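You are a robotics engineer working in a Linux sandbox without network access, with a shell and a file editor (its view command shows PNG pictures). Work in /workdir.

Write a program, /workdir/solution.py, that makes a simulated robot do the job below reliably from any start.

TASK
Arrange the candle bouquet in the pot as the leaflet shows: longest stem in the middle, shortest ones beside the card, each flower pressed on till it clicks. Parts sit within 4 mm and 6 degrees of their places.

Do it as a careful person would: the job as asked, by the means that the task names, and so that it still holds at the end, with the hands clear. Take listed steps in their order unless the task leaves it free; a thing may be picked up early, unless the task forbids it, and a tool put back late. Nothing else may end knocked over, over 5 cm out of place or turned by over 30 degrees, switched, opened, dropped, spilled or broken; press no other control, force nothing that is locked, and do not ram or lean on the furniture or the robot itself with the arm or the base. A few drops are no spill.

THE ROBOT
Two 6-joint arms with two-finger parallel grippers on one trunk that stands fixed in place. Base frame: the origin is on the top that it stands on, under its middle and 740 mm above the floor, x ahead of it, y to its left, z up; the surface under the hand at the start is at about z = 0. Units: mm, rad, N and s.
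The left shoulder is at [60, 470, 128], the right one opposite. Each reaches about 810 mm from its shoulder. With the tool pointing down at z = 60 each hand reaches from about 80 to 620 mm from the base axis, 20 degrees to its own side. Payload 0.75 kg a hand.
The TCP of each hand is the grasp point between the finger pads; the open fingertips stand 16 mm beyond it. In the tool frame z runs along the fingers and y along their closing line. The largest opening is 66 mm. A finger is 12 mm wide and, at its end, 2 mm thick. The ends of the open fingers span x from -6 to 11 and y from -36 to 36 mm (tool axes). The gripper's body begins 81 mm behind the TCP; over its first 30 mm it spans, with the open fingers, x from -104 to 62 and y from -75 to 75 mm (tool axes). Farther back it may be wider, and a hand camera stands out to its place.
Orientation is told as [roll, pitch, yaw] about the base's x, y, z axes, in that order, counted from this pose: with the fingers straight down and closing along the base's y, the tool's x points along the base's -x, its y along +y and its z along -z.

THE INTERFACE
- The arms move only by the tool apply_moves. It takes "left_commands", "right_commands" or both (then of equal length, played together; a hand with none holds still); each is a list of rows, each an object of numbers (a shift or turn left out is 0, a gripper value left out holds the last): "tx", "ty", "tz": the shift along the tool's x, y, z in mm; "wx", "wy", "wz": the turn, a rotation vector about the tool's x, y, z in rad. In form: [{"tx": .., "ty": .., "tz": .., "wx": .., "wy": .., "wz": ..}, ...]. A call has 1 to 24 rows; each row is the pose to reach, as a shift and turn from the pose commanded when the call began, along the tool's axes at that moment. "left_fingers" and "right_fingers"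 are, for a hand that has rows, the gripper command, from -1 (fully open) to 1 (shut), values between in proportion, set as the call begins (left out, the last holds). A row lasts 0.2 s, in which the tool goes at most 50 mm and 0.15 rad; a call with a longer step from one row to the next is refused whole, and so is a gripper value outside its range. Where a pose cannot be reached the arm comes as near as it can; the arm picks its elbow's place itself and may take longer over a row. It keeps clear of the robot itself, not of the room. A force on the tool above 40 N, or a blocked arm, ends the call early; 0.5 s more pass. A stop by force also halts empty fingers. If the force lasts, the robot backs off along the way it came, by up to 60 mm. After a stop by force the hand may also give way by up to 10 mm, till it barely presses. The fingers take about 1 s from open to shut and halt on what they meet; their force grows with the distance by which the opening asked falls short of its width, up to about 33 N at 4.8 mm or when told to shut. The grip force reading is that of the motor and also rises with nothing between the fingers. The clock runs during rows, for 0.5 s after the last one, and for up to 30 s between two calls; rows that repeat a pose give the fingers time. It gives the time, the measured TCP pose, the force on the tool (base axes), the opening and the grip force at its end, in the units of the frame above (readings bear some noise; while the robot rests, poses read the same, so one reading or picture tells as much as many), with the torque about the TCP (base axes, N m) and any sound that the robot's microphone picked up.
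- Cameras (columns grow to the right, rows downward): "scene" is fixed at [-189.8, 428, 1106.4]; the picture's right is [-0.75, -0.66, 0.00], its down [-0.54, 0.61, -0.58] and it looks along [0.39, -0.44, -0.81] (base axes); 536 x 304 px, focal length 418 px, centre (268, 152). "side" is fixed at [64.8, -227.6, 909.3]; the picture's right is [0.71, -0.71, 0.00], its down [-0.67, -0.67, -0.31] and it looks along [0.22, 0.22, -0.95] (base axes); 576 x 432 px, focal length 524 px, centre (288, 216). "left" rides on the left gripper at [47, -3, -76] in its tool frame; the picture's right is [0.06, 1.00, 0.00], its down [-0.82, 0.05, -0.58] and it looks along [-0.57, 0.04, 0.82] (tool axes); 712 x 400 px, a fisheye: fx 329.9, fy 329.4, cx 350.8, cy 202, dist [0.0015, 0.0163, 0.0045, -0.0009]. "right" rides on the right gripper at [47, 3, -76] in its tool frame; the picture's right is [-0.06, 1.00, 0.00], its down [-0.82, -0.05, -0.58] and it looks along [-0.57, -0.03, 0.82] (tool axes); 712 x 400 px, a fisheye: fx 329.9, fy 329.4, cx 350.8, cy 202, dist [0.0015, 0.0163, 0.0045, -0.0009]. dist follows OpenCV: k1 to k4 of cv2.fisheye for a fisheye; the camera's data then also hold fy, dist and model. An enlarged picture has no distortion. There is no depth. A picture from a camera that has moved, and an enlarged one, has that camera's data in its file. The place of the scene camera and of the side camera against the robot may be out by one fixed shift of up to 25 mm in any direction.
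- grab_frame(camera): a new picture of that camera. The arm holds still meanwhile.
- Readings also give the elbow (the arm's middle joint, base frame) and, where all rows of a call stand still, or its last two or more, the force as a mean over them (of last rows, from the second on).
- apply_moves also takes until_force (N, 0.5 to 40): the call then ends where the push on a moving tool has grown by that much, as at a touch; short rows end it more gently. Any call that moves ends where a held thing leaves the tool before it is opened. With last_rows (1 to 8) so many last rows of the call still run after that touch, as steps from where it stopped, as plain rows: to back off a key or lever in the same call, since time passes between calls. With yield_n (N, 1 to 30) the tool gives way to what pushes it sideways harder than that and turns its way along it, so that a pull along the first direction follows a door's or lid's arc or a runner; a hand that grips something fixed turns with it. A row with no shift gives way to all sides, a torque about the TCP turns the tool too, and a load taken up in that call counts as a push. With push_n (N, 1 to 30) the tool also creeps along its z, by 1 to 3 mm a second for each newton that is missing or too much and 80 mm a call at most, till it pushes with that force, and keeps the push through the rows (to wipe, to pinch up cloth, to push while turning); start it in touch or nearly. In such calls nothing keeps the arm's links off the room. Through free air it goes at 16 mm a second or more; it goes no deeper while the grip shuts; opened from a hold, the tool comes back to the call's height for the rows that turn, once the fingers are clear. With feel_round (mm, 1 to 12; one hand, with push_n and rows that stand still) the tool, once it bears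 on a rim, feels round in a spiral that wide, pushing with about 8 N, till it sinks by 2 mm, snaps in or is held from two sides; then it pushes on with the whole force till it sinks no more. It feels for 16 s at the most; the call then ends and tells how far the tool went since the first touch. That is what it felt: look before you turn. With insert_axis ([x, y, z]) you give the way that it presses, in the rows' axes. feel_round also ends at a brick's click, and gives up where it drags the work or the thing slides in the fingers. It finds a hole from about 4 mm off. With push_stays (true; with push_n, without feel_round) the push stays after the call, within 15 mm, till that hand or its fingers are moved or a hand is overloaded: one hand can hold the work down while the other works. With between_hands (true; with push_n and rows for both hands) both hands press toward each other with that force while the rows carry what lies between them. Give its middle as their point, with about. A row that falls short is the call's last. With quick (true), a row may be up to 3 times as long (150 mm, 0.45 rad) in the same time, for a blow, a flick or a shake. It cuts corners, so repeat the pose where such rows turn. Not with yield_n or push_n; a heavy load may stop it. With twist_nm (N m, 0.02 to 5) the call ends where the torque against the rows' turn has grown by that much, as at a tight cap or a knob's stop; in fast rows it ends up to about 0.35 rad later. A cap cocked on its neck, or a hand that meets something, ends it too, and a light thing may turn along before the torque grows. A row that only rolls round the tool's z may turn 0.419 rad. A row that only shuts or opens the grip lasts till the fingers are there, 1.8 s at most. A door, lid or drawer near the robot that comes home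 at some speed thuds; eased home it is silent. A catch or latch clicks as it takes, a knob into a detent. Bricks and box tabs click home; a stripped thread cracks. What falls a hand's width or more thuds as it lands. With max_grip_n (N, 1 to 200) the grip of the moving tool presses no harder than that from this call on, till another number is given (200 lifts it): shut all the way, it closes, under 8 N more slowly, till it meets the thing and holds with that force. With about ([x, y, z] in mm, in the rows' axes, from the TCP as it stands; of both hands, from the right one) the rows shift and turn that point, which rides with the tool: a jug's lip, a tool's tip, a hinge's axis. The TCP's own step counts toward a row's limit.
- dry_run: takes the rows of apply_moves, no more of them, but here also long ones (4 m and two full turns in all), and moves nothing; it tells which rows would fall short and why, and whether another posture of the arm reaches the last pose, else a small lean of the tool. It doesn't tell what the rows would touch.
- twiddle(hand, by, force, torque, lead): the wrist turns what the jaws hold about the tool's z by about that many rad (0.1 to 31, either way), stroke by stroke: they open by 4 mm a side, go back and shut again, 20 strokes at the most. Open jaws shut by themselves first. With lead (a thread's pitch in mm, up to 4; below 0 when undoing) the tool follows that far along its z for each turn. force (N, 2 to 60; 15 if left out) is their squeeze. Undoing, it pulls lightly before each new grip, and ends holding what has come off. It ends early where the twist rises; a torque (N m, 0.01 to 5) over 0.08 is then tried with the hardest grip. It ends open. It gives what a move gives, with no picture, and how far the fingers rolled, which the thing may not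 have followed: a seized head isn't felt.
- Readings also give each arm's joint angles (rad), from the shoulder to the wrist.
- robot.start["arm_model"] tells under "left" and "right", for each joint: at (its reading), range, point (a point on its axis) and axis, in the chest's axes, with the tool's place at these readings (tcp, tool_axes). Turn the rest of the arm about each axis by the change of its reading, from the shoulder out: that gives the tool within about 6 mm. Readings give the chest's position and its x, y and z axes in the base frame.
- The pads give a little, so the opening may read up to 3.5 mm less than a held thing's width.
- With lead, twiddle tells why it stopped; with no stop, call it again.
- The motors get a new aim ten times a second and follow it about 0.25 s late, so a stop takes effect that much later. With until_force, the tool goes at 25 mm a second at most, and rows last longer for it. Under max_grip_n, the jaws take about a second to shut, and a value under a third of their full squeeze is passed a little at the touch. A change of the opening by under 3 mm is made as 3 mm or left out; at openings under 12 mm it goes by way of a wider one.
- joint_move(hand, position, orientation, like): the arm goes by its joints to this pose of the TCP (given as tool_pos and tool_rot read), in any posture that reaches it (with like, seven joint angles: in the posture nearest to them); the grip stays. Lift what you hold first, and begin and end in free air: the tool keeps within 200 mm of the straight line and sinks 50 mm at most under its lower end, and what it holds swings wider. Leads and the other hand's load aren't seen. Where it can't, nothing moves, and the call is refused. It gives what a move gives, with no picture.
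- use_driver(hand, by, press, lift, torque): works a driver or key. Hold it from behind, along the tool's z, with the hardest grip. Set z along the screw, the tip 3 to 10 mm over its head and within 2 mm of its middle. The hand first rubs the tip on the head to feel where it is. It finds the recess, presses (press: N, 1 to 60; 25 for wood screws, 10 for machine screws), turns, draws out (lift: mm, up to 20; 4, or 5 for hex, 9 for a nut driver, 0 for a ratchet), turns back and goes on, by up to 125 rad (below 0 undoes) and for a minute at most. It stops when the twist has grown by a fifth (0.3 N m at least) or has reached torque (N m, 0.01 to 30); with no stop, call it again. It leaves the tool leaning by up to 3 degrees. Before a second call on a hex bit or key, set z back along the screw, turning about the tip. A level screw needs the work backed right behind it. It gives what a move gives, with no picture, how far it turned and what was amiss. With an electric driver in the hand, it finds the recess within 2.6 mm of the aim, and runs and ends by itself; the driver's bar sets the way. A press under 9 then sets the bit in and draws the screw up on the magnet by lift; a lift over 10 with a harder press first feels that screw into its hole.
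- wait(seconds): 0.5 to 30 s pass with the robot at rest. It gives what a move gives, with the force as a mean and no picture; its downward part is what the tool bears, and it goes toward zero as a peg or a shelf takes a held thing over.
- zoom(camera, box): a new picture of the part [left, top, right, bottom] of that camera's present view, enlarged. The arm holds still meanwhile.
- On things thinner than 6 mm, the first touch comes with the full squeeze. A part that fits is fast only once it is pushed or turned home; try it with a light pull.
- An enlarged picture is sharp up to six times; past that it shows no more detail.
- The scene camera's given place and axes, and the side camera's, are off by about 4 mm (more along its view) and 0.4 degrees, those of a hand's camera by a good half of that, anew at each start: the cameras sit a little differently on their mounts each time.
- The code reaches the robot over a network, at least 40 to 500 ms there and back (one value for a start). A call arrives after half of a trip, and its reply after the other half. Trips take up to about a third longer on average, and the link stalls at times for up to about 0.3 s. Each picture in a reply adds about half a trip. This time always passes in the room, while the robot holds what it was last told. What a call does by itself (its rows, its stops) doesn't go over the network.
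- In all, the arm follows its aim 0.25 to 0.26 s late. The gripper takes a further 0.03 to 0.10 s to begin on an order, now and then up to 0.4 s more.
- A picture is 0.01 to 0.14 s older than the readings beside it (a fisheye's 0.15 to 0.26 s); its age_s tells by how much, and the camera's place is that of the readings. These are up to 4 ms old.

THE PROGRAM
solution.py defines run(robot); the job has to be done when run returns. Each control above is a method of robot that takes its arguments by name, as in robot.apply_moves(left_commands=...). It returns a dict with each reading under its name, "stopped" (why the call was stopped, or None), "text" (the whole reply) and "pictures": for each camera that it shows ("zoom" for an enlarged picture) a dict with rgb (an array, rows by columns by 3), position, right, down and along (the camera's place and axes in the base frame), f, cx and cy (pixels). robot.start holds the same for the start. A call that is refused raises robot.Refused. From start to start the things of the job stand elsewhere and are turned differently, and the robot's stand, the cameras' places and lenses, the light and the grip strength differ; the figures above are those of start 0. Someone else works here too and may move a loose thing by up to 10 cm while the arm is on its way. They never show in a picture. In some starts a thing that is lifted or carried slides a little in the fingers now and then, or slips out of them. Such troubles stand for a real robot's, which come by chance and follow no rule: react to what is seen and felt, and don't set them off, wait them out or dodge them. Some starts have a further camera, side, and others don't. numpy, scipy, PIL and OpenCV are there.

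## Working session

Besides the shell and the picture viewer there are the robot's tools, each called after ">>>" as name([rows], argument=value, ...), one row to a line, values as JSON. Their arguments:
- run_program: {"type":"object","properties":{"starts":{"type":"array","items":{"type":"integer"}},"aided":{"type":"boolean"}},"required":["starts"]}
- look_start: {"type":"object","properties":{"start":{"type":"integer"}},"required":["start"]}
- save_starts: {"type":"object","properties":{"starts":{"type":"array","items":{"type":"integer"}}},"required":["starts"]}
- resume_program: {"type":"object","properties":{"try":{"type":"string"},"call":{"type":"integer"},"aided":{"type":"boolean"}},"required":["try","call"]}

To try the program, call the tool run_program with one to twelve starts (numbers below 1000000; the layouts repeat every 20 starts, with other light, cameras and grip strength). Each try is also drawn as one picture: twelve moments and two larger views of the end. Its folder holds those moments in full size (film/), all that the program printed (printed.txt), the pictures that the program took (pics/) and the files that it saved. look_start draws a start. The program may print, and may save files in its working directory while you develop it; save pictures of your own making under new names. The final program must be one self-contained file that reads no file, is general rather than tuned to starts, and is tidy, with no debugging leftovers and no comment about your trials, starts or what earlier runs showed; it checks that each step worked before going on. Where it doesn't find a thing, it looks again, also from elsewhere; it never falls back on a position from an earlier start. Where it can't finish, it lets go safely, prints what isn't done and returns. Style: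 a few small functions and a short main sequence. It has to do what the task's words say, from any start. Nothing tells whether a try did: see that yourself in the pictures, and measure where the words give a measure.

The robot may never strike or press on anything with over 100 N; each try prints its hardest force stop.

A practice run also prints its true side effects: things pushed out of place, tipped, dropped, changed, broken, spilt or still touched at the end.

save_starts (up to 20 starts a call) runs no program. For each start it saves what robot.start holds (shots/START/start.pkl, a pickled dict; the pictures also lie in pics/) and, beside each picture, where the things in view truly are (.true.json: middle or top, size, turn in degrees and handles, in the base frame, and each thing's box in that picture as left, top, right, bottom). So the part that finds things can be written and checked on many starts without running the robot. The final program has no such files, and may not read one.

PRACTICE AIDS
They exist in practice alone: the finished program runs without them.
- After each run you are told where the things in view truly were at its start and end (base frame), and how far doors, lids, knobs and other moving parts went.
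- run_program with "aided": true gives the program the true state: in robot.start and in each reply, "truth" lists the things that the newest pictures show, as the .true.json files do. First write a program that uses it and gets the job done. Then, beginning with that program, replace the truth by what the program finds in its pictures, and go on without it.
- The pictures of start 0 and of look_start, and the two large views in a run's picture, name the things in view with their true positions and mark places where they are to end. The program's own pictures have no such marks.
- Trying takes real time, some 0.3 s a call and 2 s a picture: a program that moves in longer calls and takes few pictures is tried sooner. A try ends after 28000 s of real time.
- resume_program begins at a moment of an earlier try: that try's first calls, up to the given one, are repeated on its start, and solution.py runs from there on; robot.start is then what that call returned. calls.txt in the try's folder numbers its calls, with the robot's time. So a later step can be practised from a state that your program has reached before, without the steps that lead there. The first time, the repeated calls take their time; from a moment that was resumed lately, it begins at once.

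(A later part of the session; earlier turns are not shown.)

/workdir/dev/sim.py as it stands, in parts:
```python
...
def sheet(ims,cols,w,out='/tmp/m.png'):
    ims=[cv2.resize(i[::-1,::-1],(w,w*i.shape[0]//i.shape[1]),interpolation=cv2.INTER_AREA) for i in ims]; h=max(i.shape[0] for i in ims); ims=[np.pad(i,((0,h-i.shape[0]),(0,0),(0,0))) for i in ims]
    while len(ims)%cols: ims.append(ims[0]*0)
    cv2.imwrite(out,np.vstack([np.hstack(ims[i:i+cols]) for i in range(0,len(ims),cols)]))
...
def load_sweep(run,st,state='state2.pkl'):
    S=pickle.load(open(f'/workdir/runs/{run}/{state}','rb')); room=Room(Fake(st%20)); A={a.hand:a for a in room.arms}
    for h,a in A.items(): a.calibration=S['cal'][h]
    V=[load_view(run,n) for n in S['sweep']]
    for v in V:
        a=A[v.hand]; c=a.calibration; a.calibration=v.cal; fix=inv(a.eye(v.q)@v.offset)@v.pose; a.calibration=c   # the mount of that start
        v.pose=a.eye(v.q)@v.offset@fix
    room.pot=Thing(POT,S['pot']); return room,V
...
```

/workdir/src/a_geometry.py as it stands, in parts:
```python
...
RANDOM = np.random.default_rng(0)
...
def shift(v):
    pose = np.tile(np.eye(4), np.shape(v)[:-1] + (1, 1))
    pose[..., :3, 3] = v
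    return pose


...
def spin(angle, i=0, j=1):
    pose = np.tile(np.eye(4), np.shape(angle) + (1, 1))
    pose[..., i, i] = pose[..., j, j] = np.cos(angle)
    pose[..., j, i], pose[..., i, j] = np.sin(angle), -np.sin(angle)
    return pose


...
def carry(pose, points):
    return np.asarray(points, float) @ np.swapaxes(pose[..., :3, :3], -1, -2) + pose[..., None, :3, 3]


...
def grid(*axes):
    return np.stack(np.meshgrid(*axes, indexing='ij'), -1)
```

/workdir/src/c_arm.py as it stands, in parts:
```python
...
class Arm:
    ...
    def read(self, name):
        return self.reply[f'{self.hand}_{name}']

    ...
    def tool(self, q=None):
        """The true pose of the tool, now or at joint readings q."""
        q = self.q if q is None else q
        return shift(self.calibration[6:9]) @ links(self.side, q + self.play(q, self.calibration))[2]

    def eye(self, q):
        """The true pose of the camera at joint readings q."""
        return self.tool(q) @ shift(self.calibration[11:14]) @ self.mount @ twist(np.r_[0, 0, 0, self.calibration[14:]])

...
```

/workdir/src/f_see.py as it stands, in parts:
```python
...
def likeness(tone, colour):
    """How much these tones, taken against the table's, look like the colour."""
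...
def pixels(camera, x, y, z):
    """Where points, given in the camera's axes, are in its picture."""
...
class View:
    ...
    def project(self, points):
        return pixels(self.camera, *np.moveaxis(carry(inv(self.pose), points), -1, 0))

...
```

View /tmp/m.png

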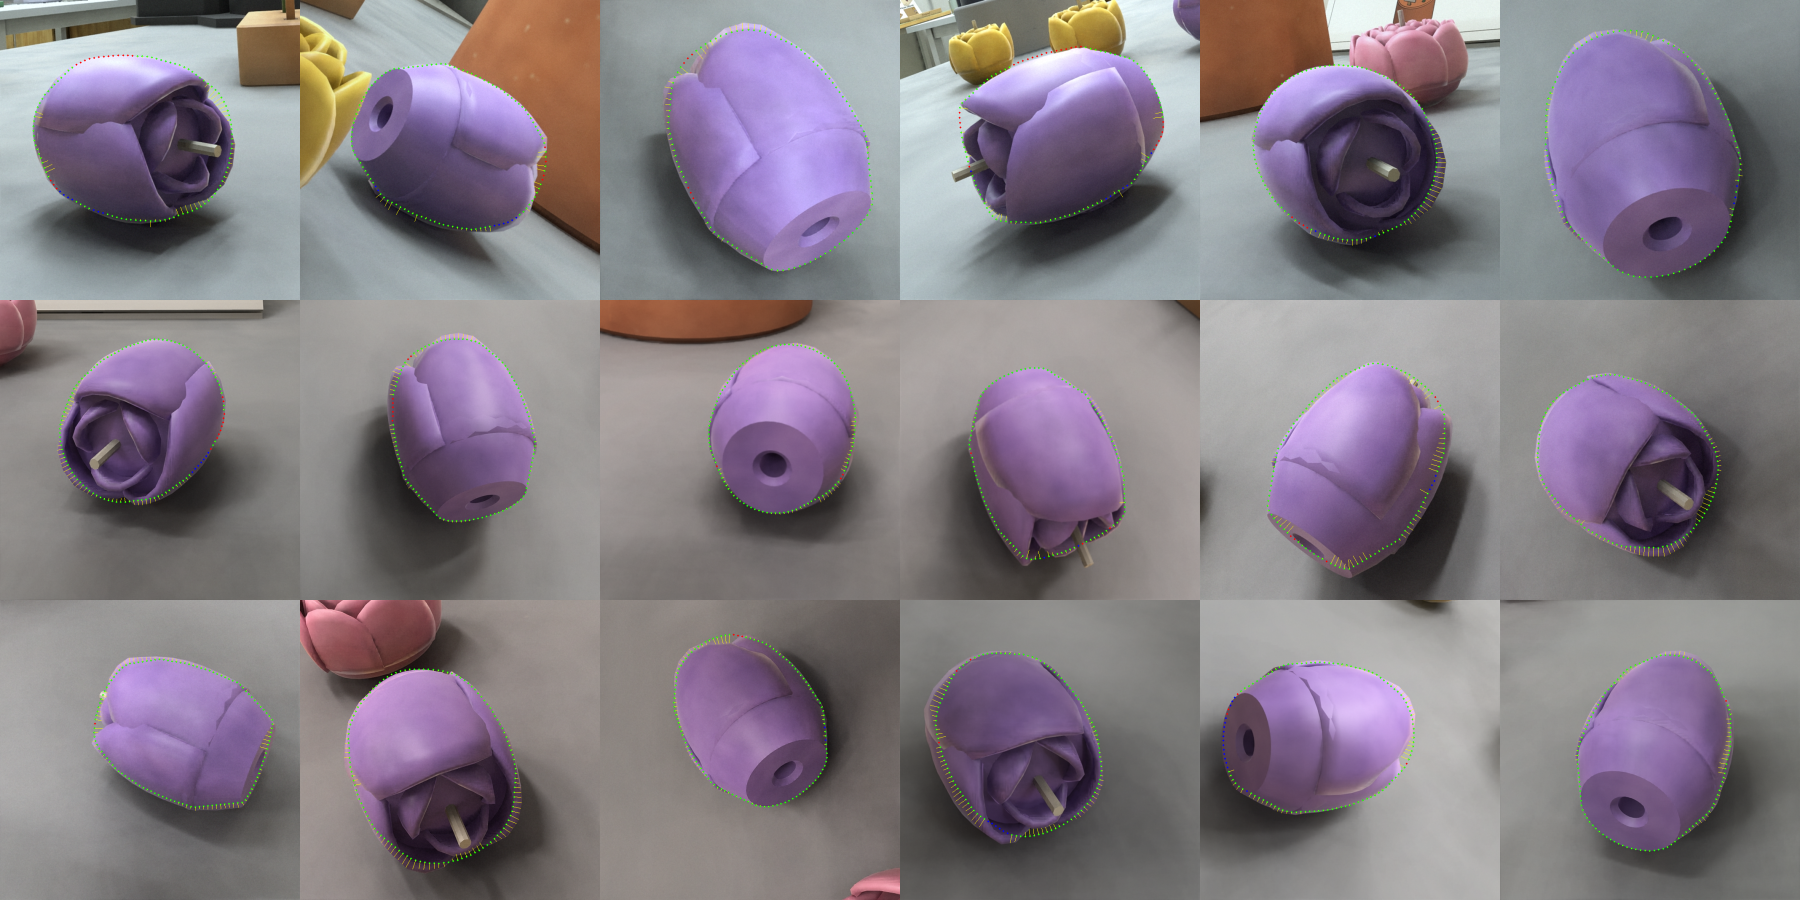

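```bash
cd /workdir && python3 - <<'E'
exec(open('dev/sim.py').read())
room,V=load_sweep('014_start15',15); ims=[]
L=shift([644,43,0])@spin(np.radians(-2))
for v in (V[4],V[8],V[1],V[6]):
    im=v.rgb[...,::-1].copy()
    for y in (-210,210):
        for p in v.project(carry(L,np.linspace([-96,y,0],[96,y,265],30))): cv2.circle(im,tuple(p.astype(int)),2,(0,0,255),-1)
    for x,z in((-96,0),(96,265)):
        for p in v.project(carry(L,np.linspace([x,-210,z],[x,210,z],30))): cv2.circle(im,tuple(p.astype(int)),2,(0,0,255),-1)
    ims.append(im)
sheet(ims,2,712)
free=~cv2.dilate((np.mean([likeness(v.tone,'dark') for v in V[:6]],0)>.8).astype(np.uint8),np.ones((9,9))).astype(bool)
arm=room.arms[0]; P=grid(np.arange(100,481,40),np.arange(-260,261,40),[30]).reshape(-1,3); best=[]
for q in RANDOM.uniform([0,-.5,.8,-1.5,.8,-1.6],[.7,.3,1.8,1.5,1.9,1.6],(30000,6)):
    T=arm.tool(q)
    if T[2,3]<320 or T[1,3]<320 or T[0,3]>380: continue
    l=carry(inv(arm.eye(q)),P); uv=pixels(arm.camera,*l.T).astype(int); ok=(uv>0).all(1)&(uv<[712,400]).all(1)
    best.append((free[uv[ok,1],uv[ok,0]].sum()/len(P)-.03*abs(q[3])-.03*abs(q[5]),q,T[:3,3],T[:3,2]))
best.sort(key=lambda b:-b[0])
np.set_printoptions(precision=2)
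for b in best[:6]: print(round(b[0],2),b[1],b[2].round(),b[3])
E
```

```text
0.91 [ 0.64 -0.45  1.64 -0.14  1.88 -1.09] [252. 360. 338.] [ 0.16  0.07 -0.98]
0.9 [ 0.57 -0.43  1.52  0.11  1.83 -0.87] [253. 320. 371.] [ 0.15 -0.21 -0.97]
0.9 [ 0.24 -0.43  1.59 -0.05  1.84 -1.42] [293. 423. 347.] [ 0.18  0.03 -0.98]
0.89 [ 0.22 -0.2   1.47  0.35  1.85 -1.45] [329. 341. 331.] [-0.05 -0.31 -0.95]
0.88 [ 0.63 -0.34  1.59 -0.04  1.81 -0.97] [276. 321. 326.] [ 0.12 -0.01 -0.99]
0.88 [ 0.3  -0.11  1.35  0.02  1.85 -1.52] [369. 369. 332.] [ 0.08 -0.03 -1.  ]
```

View /tmp/m.png

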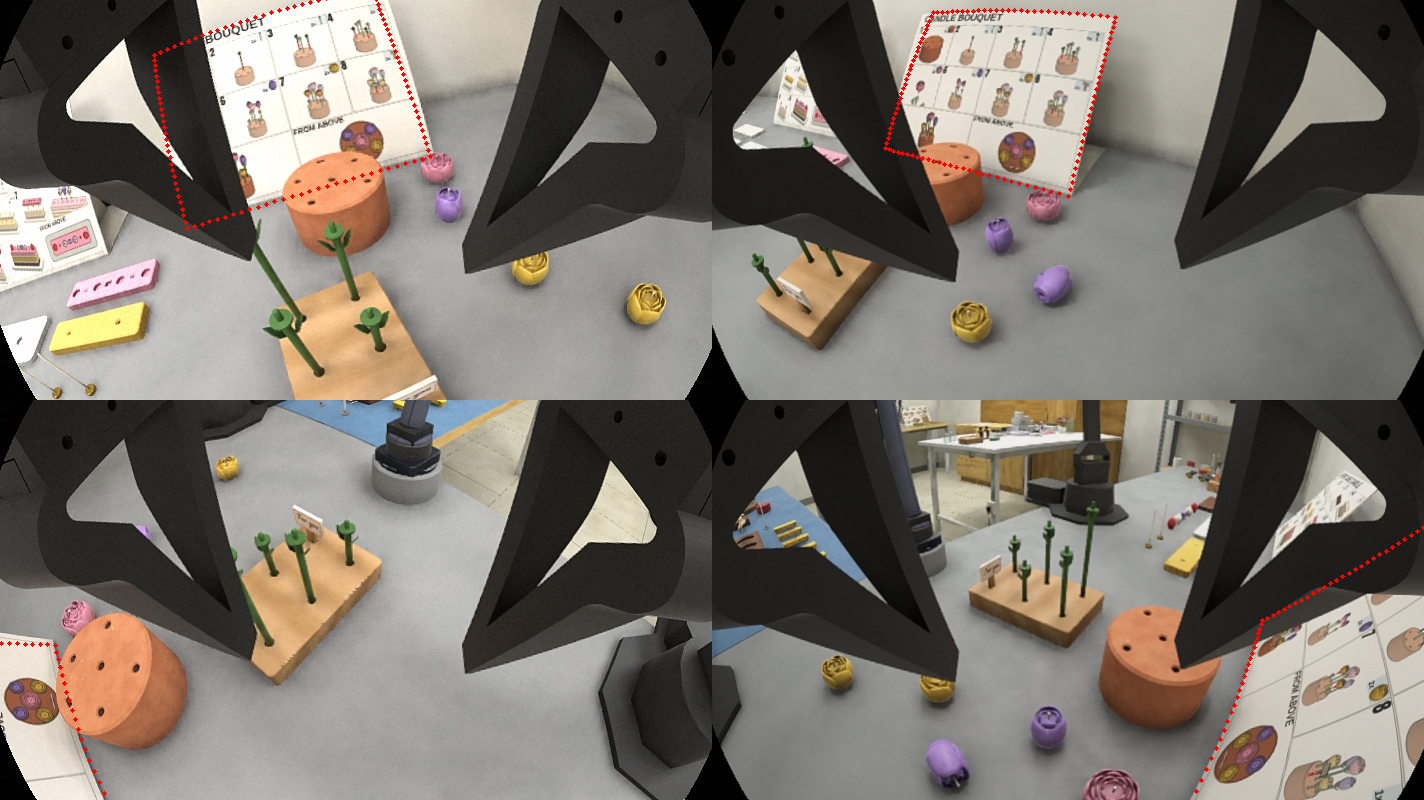

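```bash
cd /workdir && cat mk.sh && wc -l src/*.py dev/*.py && cat src/a_geometry.py src/b_kit.py
```

```text
#!/bin/bash
cd /workdir; cat src/*.py $@ > solution.py
   83 src/a_geometry.py
  104 src/b_kit.py
  117 src/c_arm.py
   70 src/d_move.py
  112 src/e_plan.py
  190 src/f_see.py
   92 src/g_pot.py
  101 src/h_survey.py
   89 dev/base.py
   16 dev/dyn.py
   12 dev/dyn2.py
   16 dev/kin1.py
   53 dev/kin2.py
   32 dev/kin3.py
  103 dev/lib.py
   16 dev/mont.py
   24 dev/pot1.py
   85 dev/pot2.py
   35 dev/prof.py
   40 dev/rec.py
   64 dev/sim.py
   24 dev/t1.py
   26 dev/t2.py
    8 dev/ts.py
    8 dev/tul.py
 1520 total
"""Arrange the candle bouquet in the pot, in the order of the leaflet.

Both arms are calibrated on the pot and the parts are found with the hand cameras.
Each part is then carried over its place, lined up in pictures from two sides, set
in, and looked at again. Lengths are in mm; a pose is a 4 x 4 matrix.
"""
from dataclasses import dataclass
from itertools import product

import cv2
import numpy as np
from numpy.linalg import inv, norm
from scipy import ndimage
from scipy.optimize import least_squares
from scipy.sparse.csgraph import dijkstra
from scipy.spatial.distance import cdist
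from scipy.spatial.transform import Rotation

RANDOM = np.random.default_rng(0)


class Trouble(Exception):
    """A step did not work."""


# ---------------------------------------------------------------- geometry

def unit(v):
    return v / (norm(v, axis=-1, keepdims=True) + 1e-12)


def shift(v):
    pose = np.tile(np.eye(4), np.shape(v)[:-1] + (1, 1))
    pose[..., :3, 3] = v
    return pose


def rise(height):
    return shift(np.multiply.outer(height, [0, 0, 1]))


def spin(angle, i=0, j=1):
    pose = np.tile(np.eye(4), np.shape(angle) + (1, 1))
    pose[..., i, i] = pose[..., j, j] = np.cos(angle)
    pose[..., j, i], pose[..., i, j] = np.sin(angle), -np.sin(angle)
    return pose


def pitch(angle):
    return spin(angle, 2, 0)


def twist(v):
    """The pose with this shift and rotation vector."""
    pose = shift(v[:3])
    pose[:3, :3] = cv2.Rodrigues(np.array(v[3:], float))[0]
    return pose


def untwist(pose):
    return np.concatenate([pose[..., :3, 3], Rotation.from_matrix(pose[..., :3, :3]).as_rotvec()], -1)


def carry(pose, points):
    return np.asarray(points, float) @ np.swapaxes(pose[..., :3, :3], -1, -2) + pose[..., None, :3, 3]


def pointing(origin, axis):
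    """The pose at origin with its z along axis and its y level."""
    lean = np.arctan2(norm(axis[:2]), axis[2])
    return shift(origin) @ spin(np.arctan2(axis[1], axis[0])) @ pitch(lean)


def nearest_turn(pose, other):
    """pose, turned about its z to be as like other as it can."""
    m = inv(pose) @ other
    return pose @ spin(np.arctan2(m[1, 0] - m[0, 1], m[0, 0] + m[1, 1]))


def grid(*axes):
    return np.stack(np.meshgrid(*axes, indexing='ij'), -1)


# ---------------------------------------------------------------- the kit

@dataclass(eq=False)
class Kind:
    """A sort of thing. Its origin is at its foot (the pot's: on its top), z along its axis."""
    name: str
    colour: str
    shapes: list                # (colour, convex pieces whose joint outline shows in it)
    solids: list                # (radius, z0, z1) or (half x, half y, z0, z1)
    length: float = 0
    grasps: np.ndarray = None   # tool poses in the thing's axes: [way of holding, turn about z]
    widths: np.ndarray = None   # what lies between the fingers, for each way of holding


@dataclass(eq=False)
class Thing:
    kind: Kind
    pose: np.ndarray

    @property
    def middle(self):
        return (self.pose @ rise(self.kind.length / 2))[:3, 3]


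def lathe(*profile):
    """Points of a solid of revolution, from (radius, height) pairs."""
    a = np.linspace(0, 2 * np.pi, 36, endpoint=False)
    return np.vstack([np.c_[r * np.cos(a), r * np.sin(a), 0 * a + z] for r, z in profile])


def brick(x, y, *heights):
    return grid([-x, x], [-y, y], heights).reshape(-1, 3)


def holds(heights, tilts, depths, offsets=(0,)):
    """Tool poses that pinch the z axis along y, leaning by tilts from pointing down it."""
    return np.array([shift([x, 0, z]) @ pitch(np.pi - np.radians(tilt)) @ spin(roll) @ shift([-3.7, 0, -depth])
                     for z, tilt, depth, x, roll in product(heights, tilts, depths, offsets, (0, np.pi))])


TURNS = spin(np.radians(np.arange(0, 360, 10)))


def stem(name, top):
    pieces = [lathe((2.2, 0), (3.5, 1.3), (3.5, top - 18)), lathe((3.5, top - 18), (8, top - 11), (8, top - 9)),
              lathe((2.5, top - 9), (2.5, top - 1.5), (1.6, top))]
    solids = [(3.5, 0, top), (8, top - 25, top - 9), (12, top - 19, top - 12)]
    heights = np.arange(40, top - 35, 4 if top < 100 else 11)
    ways = np.r_[holds(heights, (45, 55, 65, 75, 90), [7]), holds(heights, [90], [12.5])]
    return Kind(name, 'green', [('green', pieces)], solids, top, TURNS @ ways[:, None], np.full(len(ways), 7))


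def flower(name, colour, top, waist, *profile):
    radius = max(r for r, _ in profile)
    ways = holds([waist], range(0, 141, 10), [6])
    solids = [(radius, 6, profile[-1][1]), (radius - 6, 0, top)]
    return Kind(name, colour, [(colour, [lathe(*profile)])], solids, top, TURNS @ ways[:, None],
                np.full(len(ways), 2 * radius))


def greeting_pick():
    faces = holds([53], range(0, 101, 10), [7], (-14, 0))
    edges = holds([53], (45, 60), [7])
    ways = np.r_[faces, spin(np.pi) @ faces, spin(np.pi / 2) @ edges, spin(-np.pi / 2) @ edges]
    widths = np.r_[[4] * 2 * len(faces), [42] * 2 * len(edges)]
    shapes = [('white', [brick(21, 2, 39, 64)]), ('stick', [np.r_[brick(4, 1, 0), brick(5, 2, 1, 39)]])]
    return Kind('greeting pick', 'white', shapes, [(21, 2, 39, 64), (5, 2, 0, 39)], 64, ways[:, None], widths)


def hole(x, y):
    return 'hole', [lathe((3.78, -1.83)) + [x, y, 0], lathe((5.4, 0)) + [x, y, 0]]


def slot(x, y):
    return 'hole', [brick(5.3, 2.3, -1.3) + [x, y, 0], brick(6.6, 3.6, 0) + [x, y, 0]]


LONG, MEDIUM, SHORT = stem('long stem', 160), stem('medium stem', 122), stem('short stem', 84)
PEONY = flower('peony', 'pink', 39, 19, (13, 0), (21.9, 8.8), (23.1, 14), (23.3, 20), (22.1, 26), (20.3, 30))
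TULIP = flower('tulip', 'purple', 45, 18, (10.5, 0), (15.9, 10.1), (16.6, 17), (16.5, 24), (15.4, 31), (12.2, 38))
ROSE = flower('rose', 'yellow', 37, 17, (10.3, 0), (17, 9.5), (18.8, 15), (19.1, 21), (18, 27), (17.5, 29.3))
CARD = greeting_pick()
HOLES = [(LONG, PEONY, 0, 4), (MEDIUM, TULIP, 34, 32), (MEDIUM, TULIP, -34, 32),
         (SHORT, ROSE, 38, -20), (SHORT, ROSE, -38, -20)]
SLOT, DEPTH, PEG, POT_TOP = (0, -46), 30, 9, 75
POT_BODY = Kind('pot', 'clay', [('clay', [lathe((61.9, -72.6), (62, -3.3), (58.7, 0))])], [(62, -POT_TOP, 0)])
POT = Kind('pot', 'clay', POT_BODY.shapes + [slot(*SLOT)] + [hole(x, y) for *_, x, y in HOLES], POT_BODY.solids)
BLOCK = Kind('block', 'wood', [('wood', [brick(85, 55, 0, 26)])], [(85, 55, 0, 28)], 28)
KIT = [BLOCK, CARD] + [kind for row in HOLES for kind in row[:2]]


def distance(thing, points):
    """How far the points are from the thing's surface."""
    back = inv(thing.pose).astype(np.float32)
    x, y, z = (back[:3, :3] @ points.reshape(-1, 3).T.astype(np.float32) + back[:3, 3:])
    radial, result = np.sqrt(x * x + y * y), np.inf
    for *half, z0, z1 in thing.kind.solids:
        side = radial - half[0] if len(half) == 1 else np.maximum(abs(x) - half[0], abs(y) - half[1])
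        end = np.maximum(z0 - z, z - z1)
        corner = np.sqrt(side * side + end * end)
        result = np.minimum(result, np.where((side > 0) & (end > 0), corner, np.maximum(side, end)))
    return result.reshape(points.shape[:-1])
```

```bash
cd /workdir && cat src/c_arm.py src/d_move.py src/e_plan.py
```

```text
# ---------------------------------------------------------------- an arm

SIDES = {'left': -1, 'right': 1}
LOWEST = np.array([-3.0, -1.75, 0.3, -2.95, -1.75, -2.95])
HIGHEST = np.array([3.0, 1.17, 3.0, 2.95, 2.1, 2.95])
SAG = np.array([0, 16, 6, 0, 2, 0]) / 1e3               # how far the joints rest beyond their command
FRICTION = np.array([3, 13, 5, 3.5, 3.5, 3.5]) / 1e3    # how far they trail it
# The spread of what calibration finds: joint zeros, base, wrist give, camera place and turn.
SPREAD = np.r_[np.radians([1, 1, 1, 3, 3, 3]), 6, 6, 6, np.radians([.4, .4]), 2, 2, 2, np.radians([.3] * 3)]
DOWNWARD = np.diag([-1., 1, -1])
REST = np.array([.3, -.15, 1.35, 0, 1.75, 0])
OPEN = 66


def links(side, q):
    """The poses of the elbow, the wrist and the tool at joint angles q."""
    q = np.moveaxis(q, -1, 0)
    elbow = shift([60, -470 * side, 128]) @ spin(side * q[0]) @ pitch(q[1]) @ shift([60, 0, 300]) @ pitch(q[2])
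    wrist = elbow @ rise(300) @ spin(side * q[3])
    return elbow, wrist, wrist @ pitch(q[4]) @ spin(side * q[5]) @ rise(199.8)


def joints(side, tool, near):
    """The joint angles for a tool pose, with the wrist turned over if that is nearer to near."""
    x, y, z = np.moveaxis(tool[..., :3, 3] - 199.8 * tool[..., :3, 2] - [60, -470 * side, 128], -1, 0)
    upper, crook, heading = np.hypot(60, 300), np.arctan2(60, 300), np.arctan2(y, x)
    bend = np.arccos(np.clip((x * x + y * y + z * z - upper ** 2 - 300 ** 2) / (600 * upper), -1, 1))
    lift = np.arctan2(np.hypot(x, y), z) - np.arctan2(300 * np.sin(bend), upper + 300 * np.cos(bend))
    m = pitch(-lift - bend) @ spin(-heading) @ tool
    q = np.stack([side * heading, lift - crook, bend + crook, side * np.arctan2(m[..., 1, 2], m[..., 0, 2]),
                  np.arccos(np.clip(m[..., 2, 2], -1, 1)), side * np.arctan2(m[..., 2, 1], -m[..., 2, 0])], -1)
    over = q * [1, 1, 1, 1, -1, 1] - np.pi * np.sign(q) * [0, 0, 0, 1, 0, 1]
    here, there = (norm(v - near, axis=-1) + 9 * (slack(v) < 0) for v in (q, over))
    return np.where((there < here)[..., None], over, q)


def slack(q):
    """How far the joints are from their limits."""
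    return np.minimum(q - LOWEST, HIGHEST - q).min(-1)


def hand_balls(gap):
    """Balls (x, y, z, radius) that fill the hand, in the tool's axes."""
    balls = [(-1.5, y, -86, 23) for y in range(-57, 58, 19)]
    balls += [(-80, 0, -111, 37), (-45, 0, -108, 24), (47, 0, -81, 16), (28, 0, -81, 14),
              (-9, 0, -125, 38), (-9, 0, -160, 38), (0, 0, -200, 44)]
    for z in (15.3, 10, 4, -3, -11, -21, -33, -46, -60):
        radius = min(1 + .2 * (16.5 - z), 14)
        x0, x1 = np.interp(z, [-72, -47, 16.5], [-22, -29, -1.2]), np.interp(z, [-72, -48, -33, 16.5], [22, 29, 19.5, 8.7])
        balls += [(x, s * (gap / 2 + radius), z, radius) for x in np.linspace(x0 + .8 * radius, x1 - .8 * radius, 3)
                  for s in (-1, 1)]
    return np.array(balls)


def lens(picture):
    pose = shift(picture['position'])
    pose[:3, :3] = np.c_[picture['right'], picture['down'], picture['along']]
    return pose


class Arm:
    def __init__(self, robot, hand):
        self.robot, self.hand, self.side, self.reply = robot, hand, SIDES[hand], robot.start
        self.camera = robot.start['pictures'][hand]
        self.mount = inv(self.reading()) @ lens(self.camera)
        self.calibration, self.bias = np.zeros(len(SPREAD)), np.zeros(6)
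        self.command, self.opening = self.q - SAG, OPEN
        self.load = None        # the thing held, with its pose in the tool's axes
        self.white = None       # the camera's colour cast

    def read(self, name):
        return self.reply[f'{self.hand}_{name}']

    def reading(self):
        pose = shift(self.read('tool_pos'))
        pose[:3, :3] = Rotation.from_euler('xyz', self.read('tool_rot')).as_matrix() @ DOWNWARD
        return pose

    @property
    def q(self):
        return joints(self.side, self.reading(), np.delete(self.read('joint angles'), 2))

    def play(self, q, calibration):
        """By how much the joints truly stand beyond their readings q."""
        _, wrist, tool = links(self.side, q)
        torque = np.cross(.095 * tool[..., :3, 2] - .008 * tool[..., :3, 0], [0, 0, -8.8])
        play = np.zeros(q.shape) + calibration[:6]
        play[..., 3] += (.0105 + calibration[9]) * (torque * wrist[..., :3, 2]).sum(-1) * self.side
        play[..., 4] += (.0105 + calibration[10]) * (torque * wrist[..., :3, 1]).sum(-1)
        return play

    def tool(self, q=None):
        """The true pose of the tool, now or at joint readings q."""
        q = self.q if q is None else q
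        return shift(self.calibration[6:9]) @ links(self.side, q + self.play(q, self.calibration))[2]

    def eye(self, q):
        """The true pose of the camera at joint readings q."""
        return self.tool(q) @ shift(self.calibration[11:14]) @ self.mount @ twist(np.r_[0, 0, 0, self.calibration[14:]])

    def solve(self, tool, near=None):
        """The joint readings at which the tool truly has this pose."""
        q = joints(self.side, shift(-self.calibration[6:9]) @ tool, self.command if near is None else near)
        return q - self.play(q - self.calibration[:6], self.calibration)

    def balls(self, q, gap, load=None):
        """Centres and radii of balls that fill the forearm, the hand and its load."""
        balls = hand_balls(gap)
        for *half, z0, z1 in load.kind.solids if load else ():
            radius = max(half)
            ends = min(z0 + radius, (z0 + z1) / 2), max(z1 - radius, (z0 + z1) / 2)
            centres = (load.pose @ rise(np.linspace(*ends, int((ends[1] - ends[0]) / 12) + 1)))[:, :3, 3]
            balls = np.r_[balls, np.c_[centres, [radius] * len(centres)]]
        elbow, _, tool = shift(self.calibration[6:9]) @ np.array(links(self.side, q + self.calibration[:6]))
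        forearm = carry(elbow, np.outer(range(0, 300, 50), [0, 0, 1]))
        return np.concatenate([forearm, carry(tool, balls[:, :3])], -2), np.r_[[42] * 6, balls[:, 3]]

    def call(self, control, **arguments):
        """Run a control of the robot; a stop or a refusal is a trouble."""
        try:
            self.reply = getattr(self.robot, control)(**arguments)
        except self.robot.Refused as refusal:
            raise Trouble(f'refused: {refusal}')
        if self.reply['stopped']:
            self.command = self.q - SAG
            raise Trouble(self.reply['stopped'])

    def swing(self, q):
        """Go straight in joint space."""
        self.command = q - SAG
        pose = links(self.side, self.command)[2]
        self.call('joint_move', hand=self.hand, position=pose[:3, 3].tolist(), like=np.insert(self.command, 2, 0).tolist(),
                  orientation=Rotation.from_matrix(pose[:3, :3] @ DOWNWARD).as_euler('xyz').tolist())

    def glide(self, way, step, rest=0):
        """Command the joint angles of way in turn, in rows of about step mm."""
        start, commands = inv(links(self.side, self.command)[2]), [self.command]
        for q in way:
            move = untwist(inv(links(self.side, commands[-1])[2]) @ links(self.side, q)[2])
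            count = max(norm(move[:3]), 300 * norm(move[3:])) / step
            commands += list(np.linspace(commands[-1], q, int(min(count, 20 / len(way) - 1)) + 2)[1:])
        rows = [dict(zip(('tx', 'ty', 'tz', 'wx', 'wy', 'wz'), untwist(start @ pose).tolist()))
                for pose in links(self.side, np.array(commands[1:] + commands[-1:] * rest))[2]]
        before, self.command = self.command, commands[-1]
        self.call('apply_moves', **{f'{self.hand}_commands': rows, f'{self.hand}_fingers': 1 - 2 * self.opening / OPEN})

    def grip(self, opening):
        self.opening = opening
        self.glide([self.command], 1, rest=3)

    def reach(self, tool):
        q = self.solve(tool)
        if slack(q) < -.04:
            raise Trouble('out of reach')
        return q

    def slide(self, tool, step=10):
        """Go straight to a pose nearby, leading each joint by its friction."""
        now = self.tool()
        move = untwist(inv(now) @ tool)
        way = np.array([self.reach(now @ twist(move * share)) for share in (.25, .5, .75, 1)])
        self.glide(way - SAG + self.bias + np.clip(way[-1] - self.q, -FRICTION, FRICTION), step, rest=2)

    def settle(self, tool, back, tolerance=1., tries=3):
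        """Come to a pose from a little way back, so that every joint arrives moving."""
        q = self.reach(tool)
        run = q - self.solve(shift(back) @ tool, q)
        run = np.sign(run) * np.maximum(abs(run), 2.5 * FRICTION)
        for _ in range(tries):
            self.glide([q - run - SAG + self.bias, q - SAG + self.bias + np.sign(run) * FRICTION], 8, rest=2)
            if norm((self.tool()[:3, 3] - tool[:3, 3]) * [1, 1, .5]) < tolerance:
                return
            self.bias = np.clip(self.bias + .5 * (q - self.q), -FRICTION, FRICTION)

    def lower(self, tool, force, step=5):
        """Sink to a pose, holding the line, till there or bearing with force; True at a click."""
        for _ in range(40):
            height = self.tool()[2, 3] - tool[2, 3]
            if height < 1 or self.read('force')[2] > force:
                break
            level, below = self.reach(rise(height) @ tool), self.reach(rise(max(height - step, 0)) @ tool)
            self.glide([self.command + .6 * (level - self.q) + below - level], 2)
            if 'snap' in self.reply.get('heard', ''):
                return True
        return False


# ---------------------------------------------------------------- planning

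class Room:
    """What the arms have to keep clear of."""

    def __init__(self, robot):
        self.arms = [Arm(robot, hand) for hand in SIDES]
        self.pot = None
        self.loose, self.placed = [], []
        self.unseen = 190       # the height up to which anything may stand, till the table has been seen
        self.far, self.left = 480, 0

    def other(self, arm):
        return self.arms[arm is self.arms[0]]

    def things(self, but=None):
        return [thing for thing in [self.pot] + self.placed + self.loose if thing and thing is not but]

    def space(self, points, things):
        """The free space round points: to the things, the table, the leaflet, other kits and the trunk."""
        x, y, z = np.moveaxis(points.astype(np.float32), -1, 0)
        trunk = np.hypot(x, y)
        free = [z - self.unseen, .8 * (self.far - x) + .58 * z, np.maximum(self.left - y, z - 100), x + 150,
                np.maximum(600 - abs(y), z - 250), trunk - 28, np.maximum(trunk - 58, z - 70)]
        return np.minimum.reduce(free + [distance(thing, points) for thing in things])

    def clearance(self, arm, q, gap, things, load=None):
        centres, radii = arm.balls(q, gap, load)
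        return (self.space(centres, things) - radii).min(-1)

    def apart(self, arm, q):
        """How far the arm at q is from the other arm."""
        other = self.other(arm)
        (a, ra), (b, rb) = arm.balls(q, arm.opening, arm.load), other.balls(other.q[None], other.opening, other.load)
        a, ra, b, rb = a[:, ra > 5], ra[ra > 5], b[0, rb > 5], rb[rb > 5]
        square = (a * a).sum(-1)[..., None] + (b * b).sum(-1) - 2 * a @ b.T
        return (np.sqrt(abs(square)) - ra[:, None] - rb).min((1, 2))

    def safety(self, arm, q):
        gap = arm.read('finger_gap')
        return np.minimum(self.clearance(arm, q, gap, self.things(), arm.load), self.apart(arm, q) - 20)


def passable(room, arm, a, b, margins):
    """Whether the way from joint angles a to b is clear; near its ends it may be as tight as they are."""
    ends = arm.balls(np.linspace(a, b, 5), OPEN)[0]
    length = norm(np.diff(ends, axis=0), axis=-1).max(-1).sum()
    share = np.linspace(0, 1, int(length / 20) + 3)[1:-1]
    need = np.minimum(margins[0] + .1 * length * share, margins[1] + .1 * length * (1 - share)) - 3
    for part in (slice(1, None, 3), slice(None)):
        if len(share[part]) and (room.safety(arm, a + np.outer(share[part], b - a)) < np.minimum(need[part], 18)).any():
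            return False
    return True


def route(room, arm, goal):
    """Joint angles that lead the arm to goal: the shortest free way through poses scattered round both ends."""
    ends = np.array([arm.q, goal])
    tools, (up, back, inward, fold) = arm.tool(ends), RANDOM.random((4, 70, 2, 1)) ** 2
    home = unit(([60, -470 * arm.side, 0] - tools[:, :3, 3]) * [1, 1, 0])
    near = arm.solve(shift(up * [0, 0, 280] - 100 * back * tools[:, :3, 2] + 220 * inward * home) @ tools, ends)
    nodes = np.r_[ends, (near + fold ** 2 * (REST - near)).reshape(-1, 6)]
    margin = room.safety(arm, nodes)
    keep = np.r_[0, 1, 2 + np.flatnonzero((margin[2:] > 18) & (slack(nodes[2:]) > 0))]
    nodes, margin, free = nodes[keep], margin[keep], set()
    cost = norm((nodes[:, None] - nodes) * [1, 1, 1, .3, .4, .2], axis=-1) + .4
    for _ in range(400):
        following, legs = dijkstra(cost, indices=1, return_predecessors=True)[1], [(0, 0)]
        if following[0] < 0:
            break
        while legs[-1][1] != 1:
            legs.append((legs[-1][1], following[legs[-1][1]]))
        for i, j in legs[1:]:
            if (i, j) not in free and not passable(room, arm, nodes[i], nodes[j], margin[[i, j]]):
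                cost[i, j] = cost[j, i] = np.inf
                break
            free.add((i, j))
        else:
            return [nodes[j] for _, j in legs[1:]]
    raise Trouble('no free way for the arm')


def travel(room, arm, goal):
    for q in route(room, arm, goal):
        arm.swing(q)


def park(room, arm):
    if abs(arm.q - REST).max() > .1:
        travel(room, arm, REST)


def opening(width):
    return np.minimum(width + 22, OPEN)


def rate(room, arm, part, pose, grasps=None, widths=None):
    """How well the arm can hold the part at pose, and come and go, in each grasp; and its joint angles."""
    grasps, widths = (part.kind.grasps, part.kind.widths) if grasps is None else (grasps, widths)
    tools, others = pose @ grasps, room.things(but=part)
    q = arm.solve(tools, np.zeros(6))
    stages = [(q, False)] + [(arm.solve(tools @ rise(-d), q), False) for d in (20, 45)]
    stages += [(arm.solve(rise(d) @ tools, q), True) for d in (20, 45)]
    score = np.min([np.minimum(60 * slack(v), 40 * (abs(v[..., 4]) - .1)) for v, _ in stages], 0)
    score[np.max([abs(v - q).max(-1) for v, _ in stages], 0) > .7] = -1
    for (v, shut), width in product(stages, np.unique(widths)):
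        live = (score > 0) & (widths == width)[:, None]
        things = others + [Thing(part.kind, pose)] * (not shut)
        score[live] = np.minimum(score[live], room.clearance(arm, v[live], width if shut else opening(width), things))
    return np.minimum(score, 9), q
```

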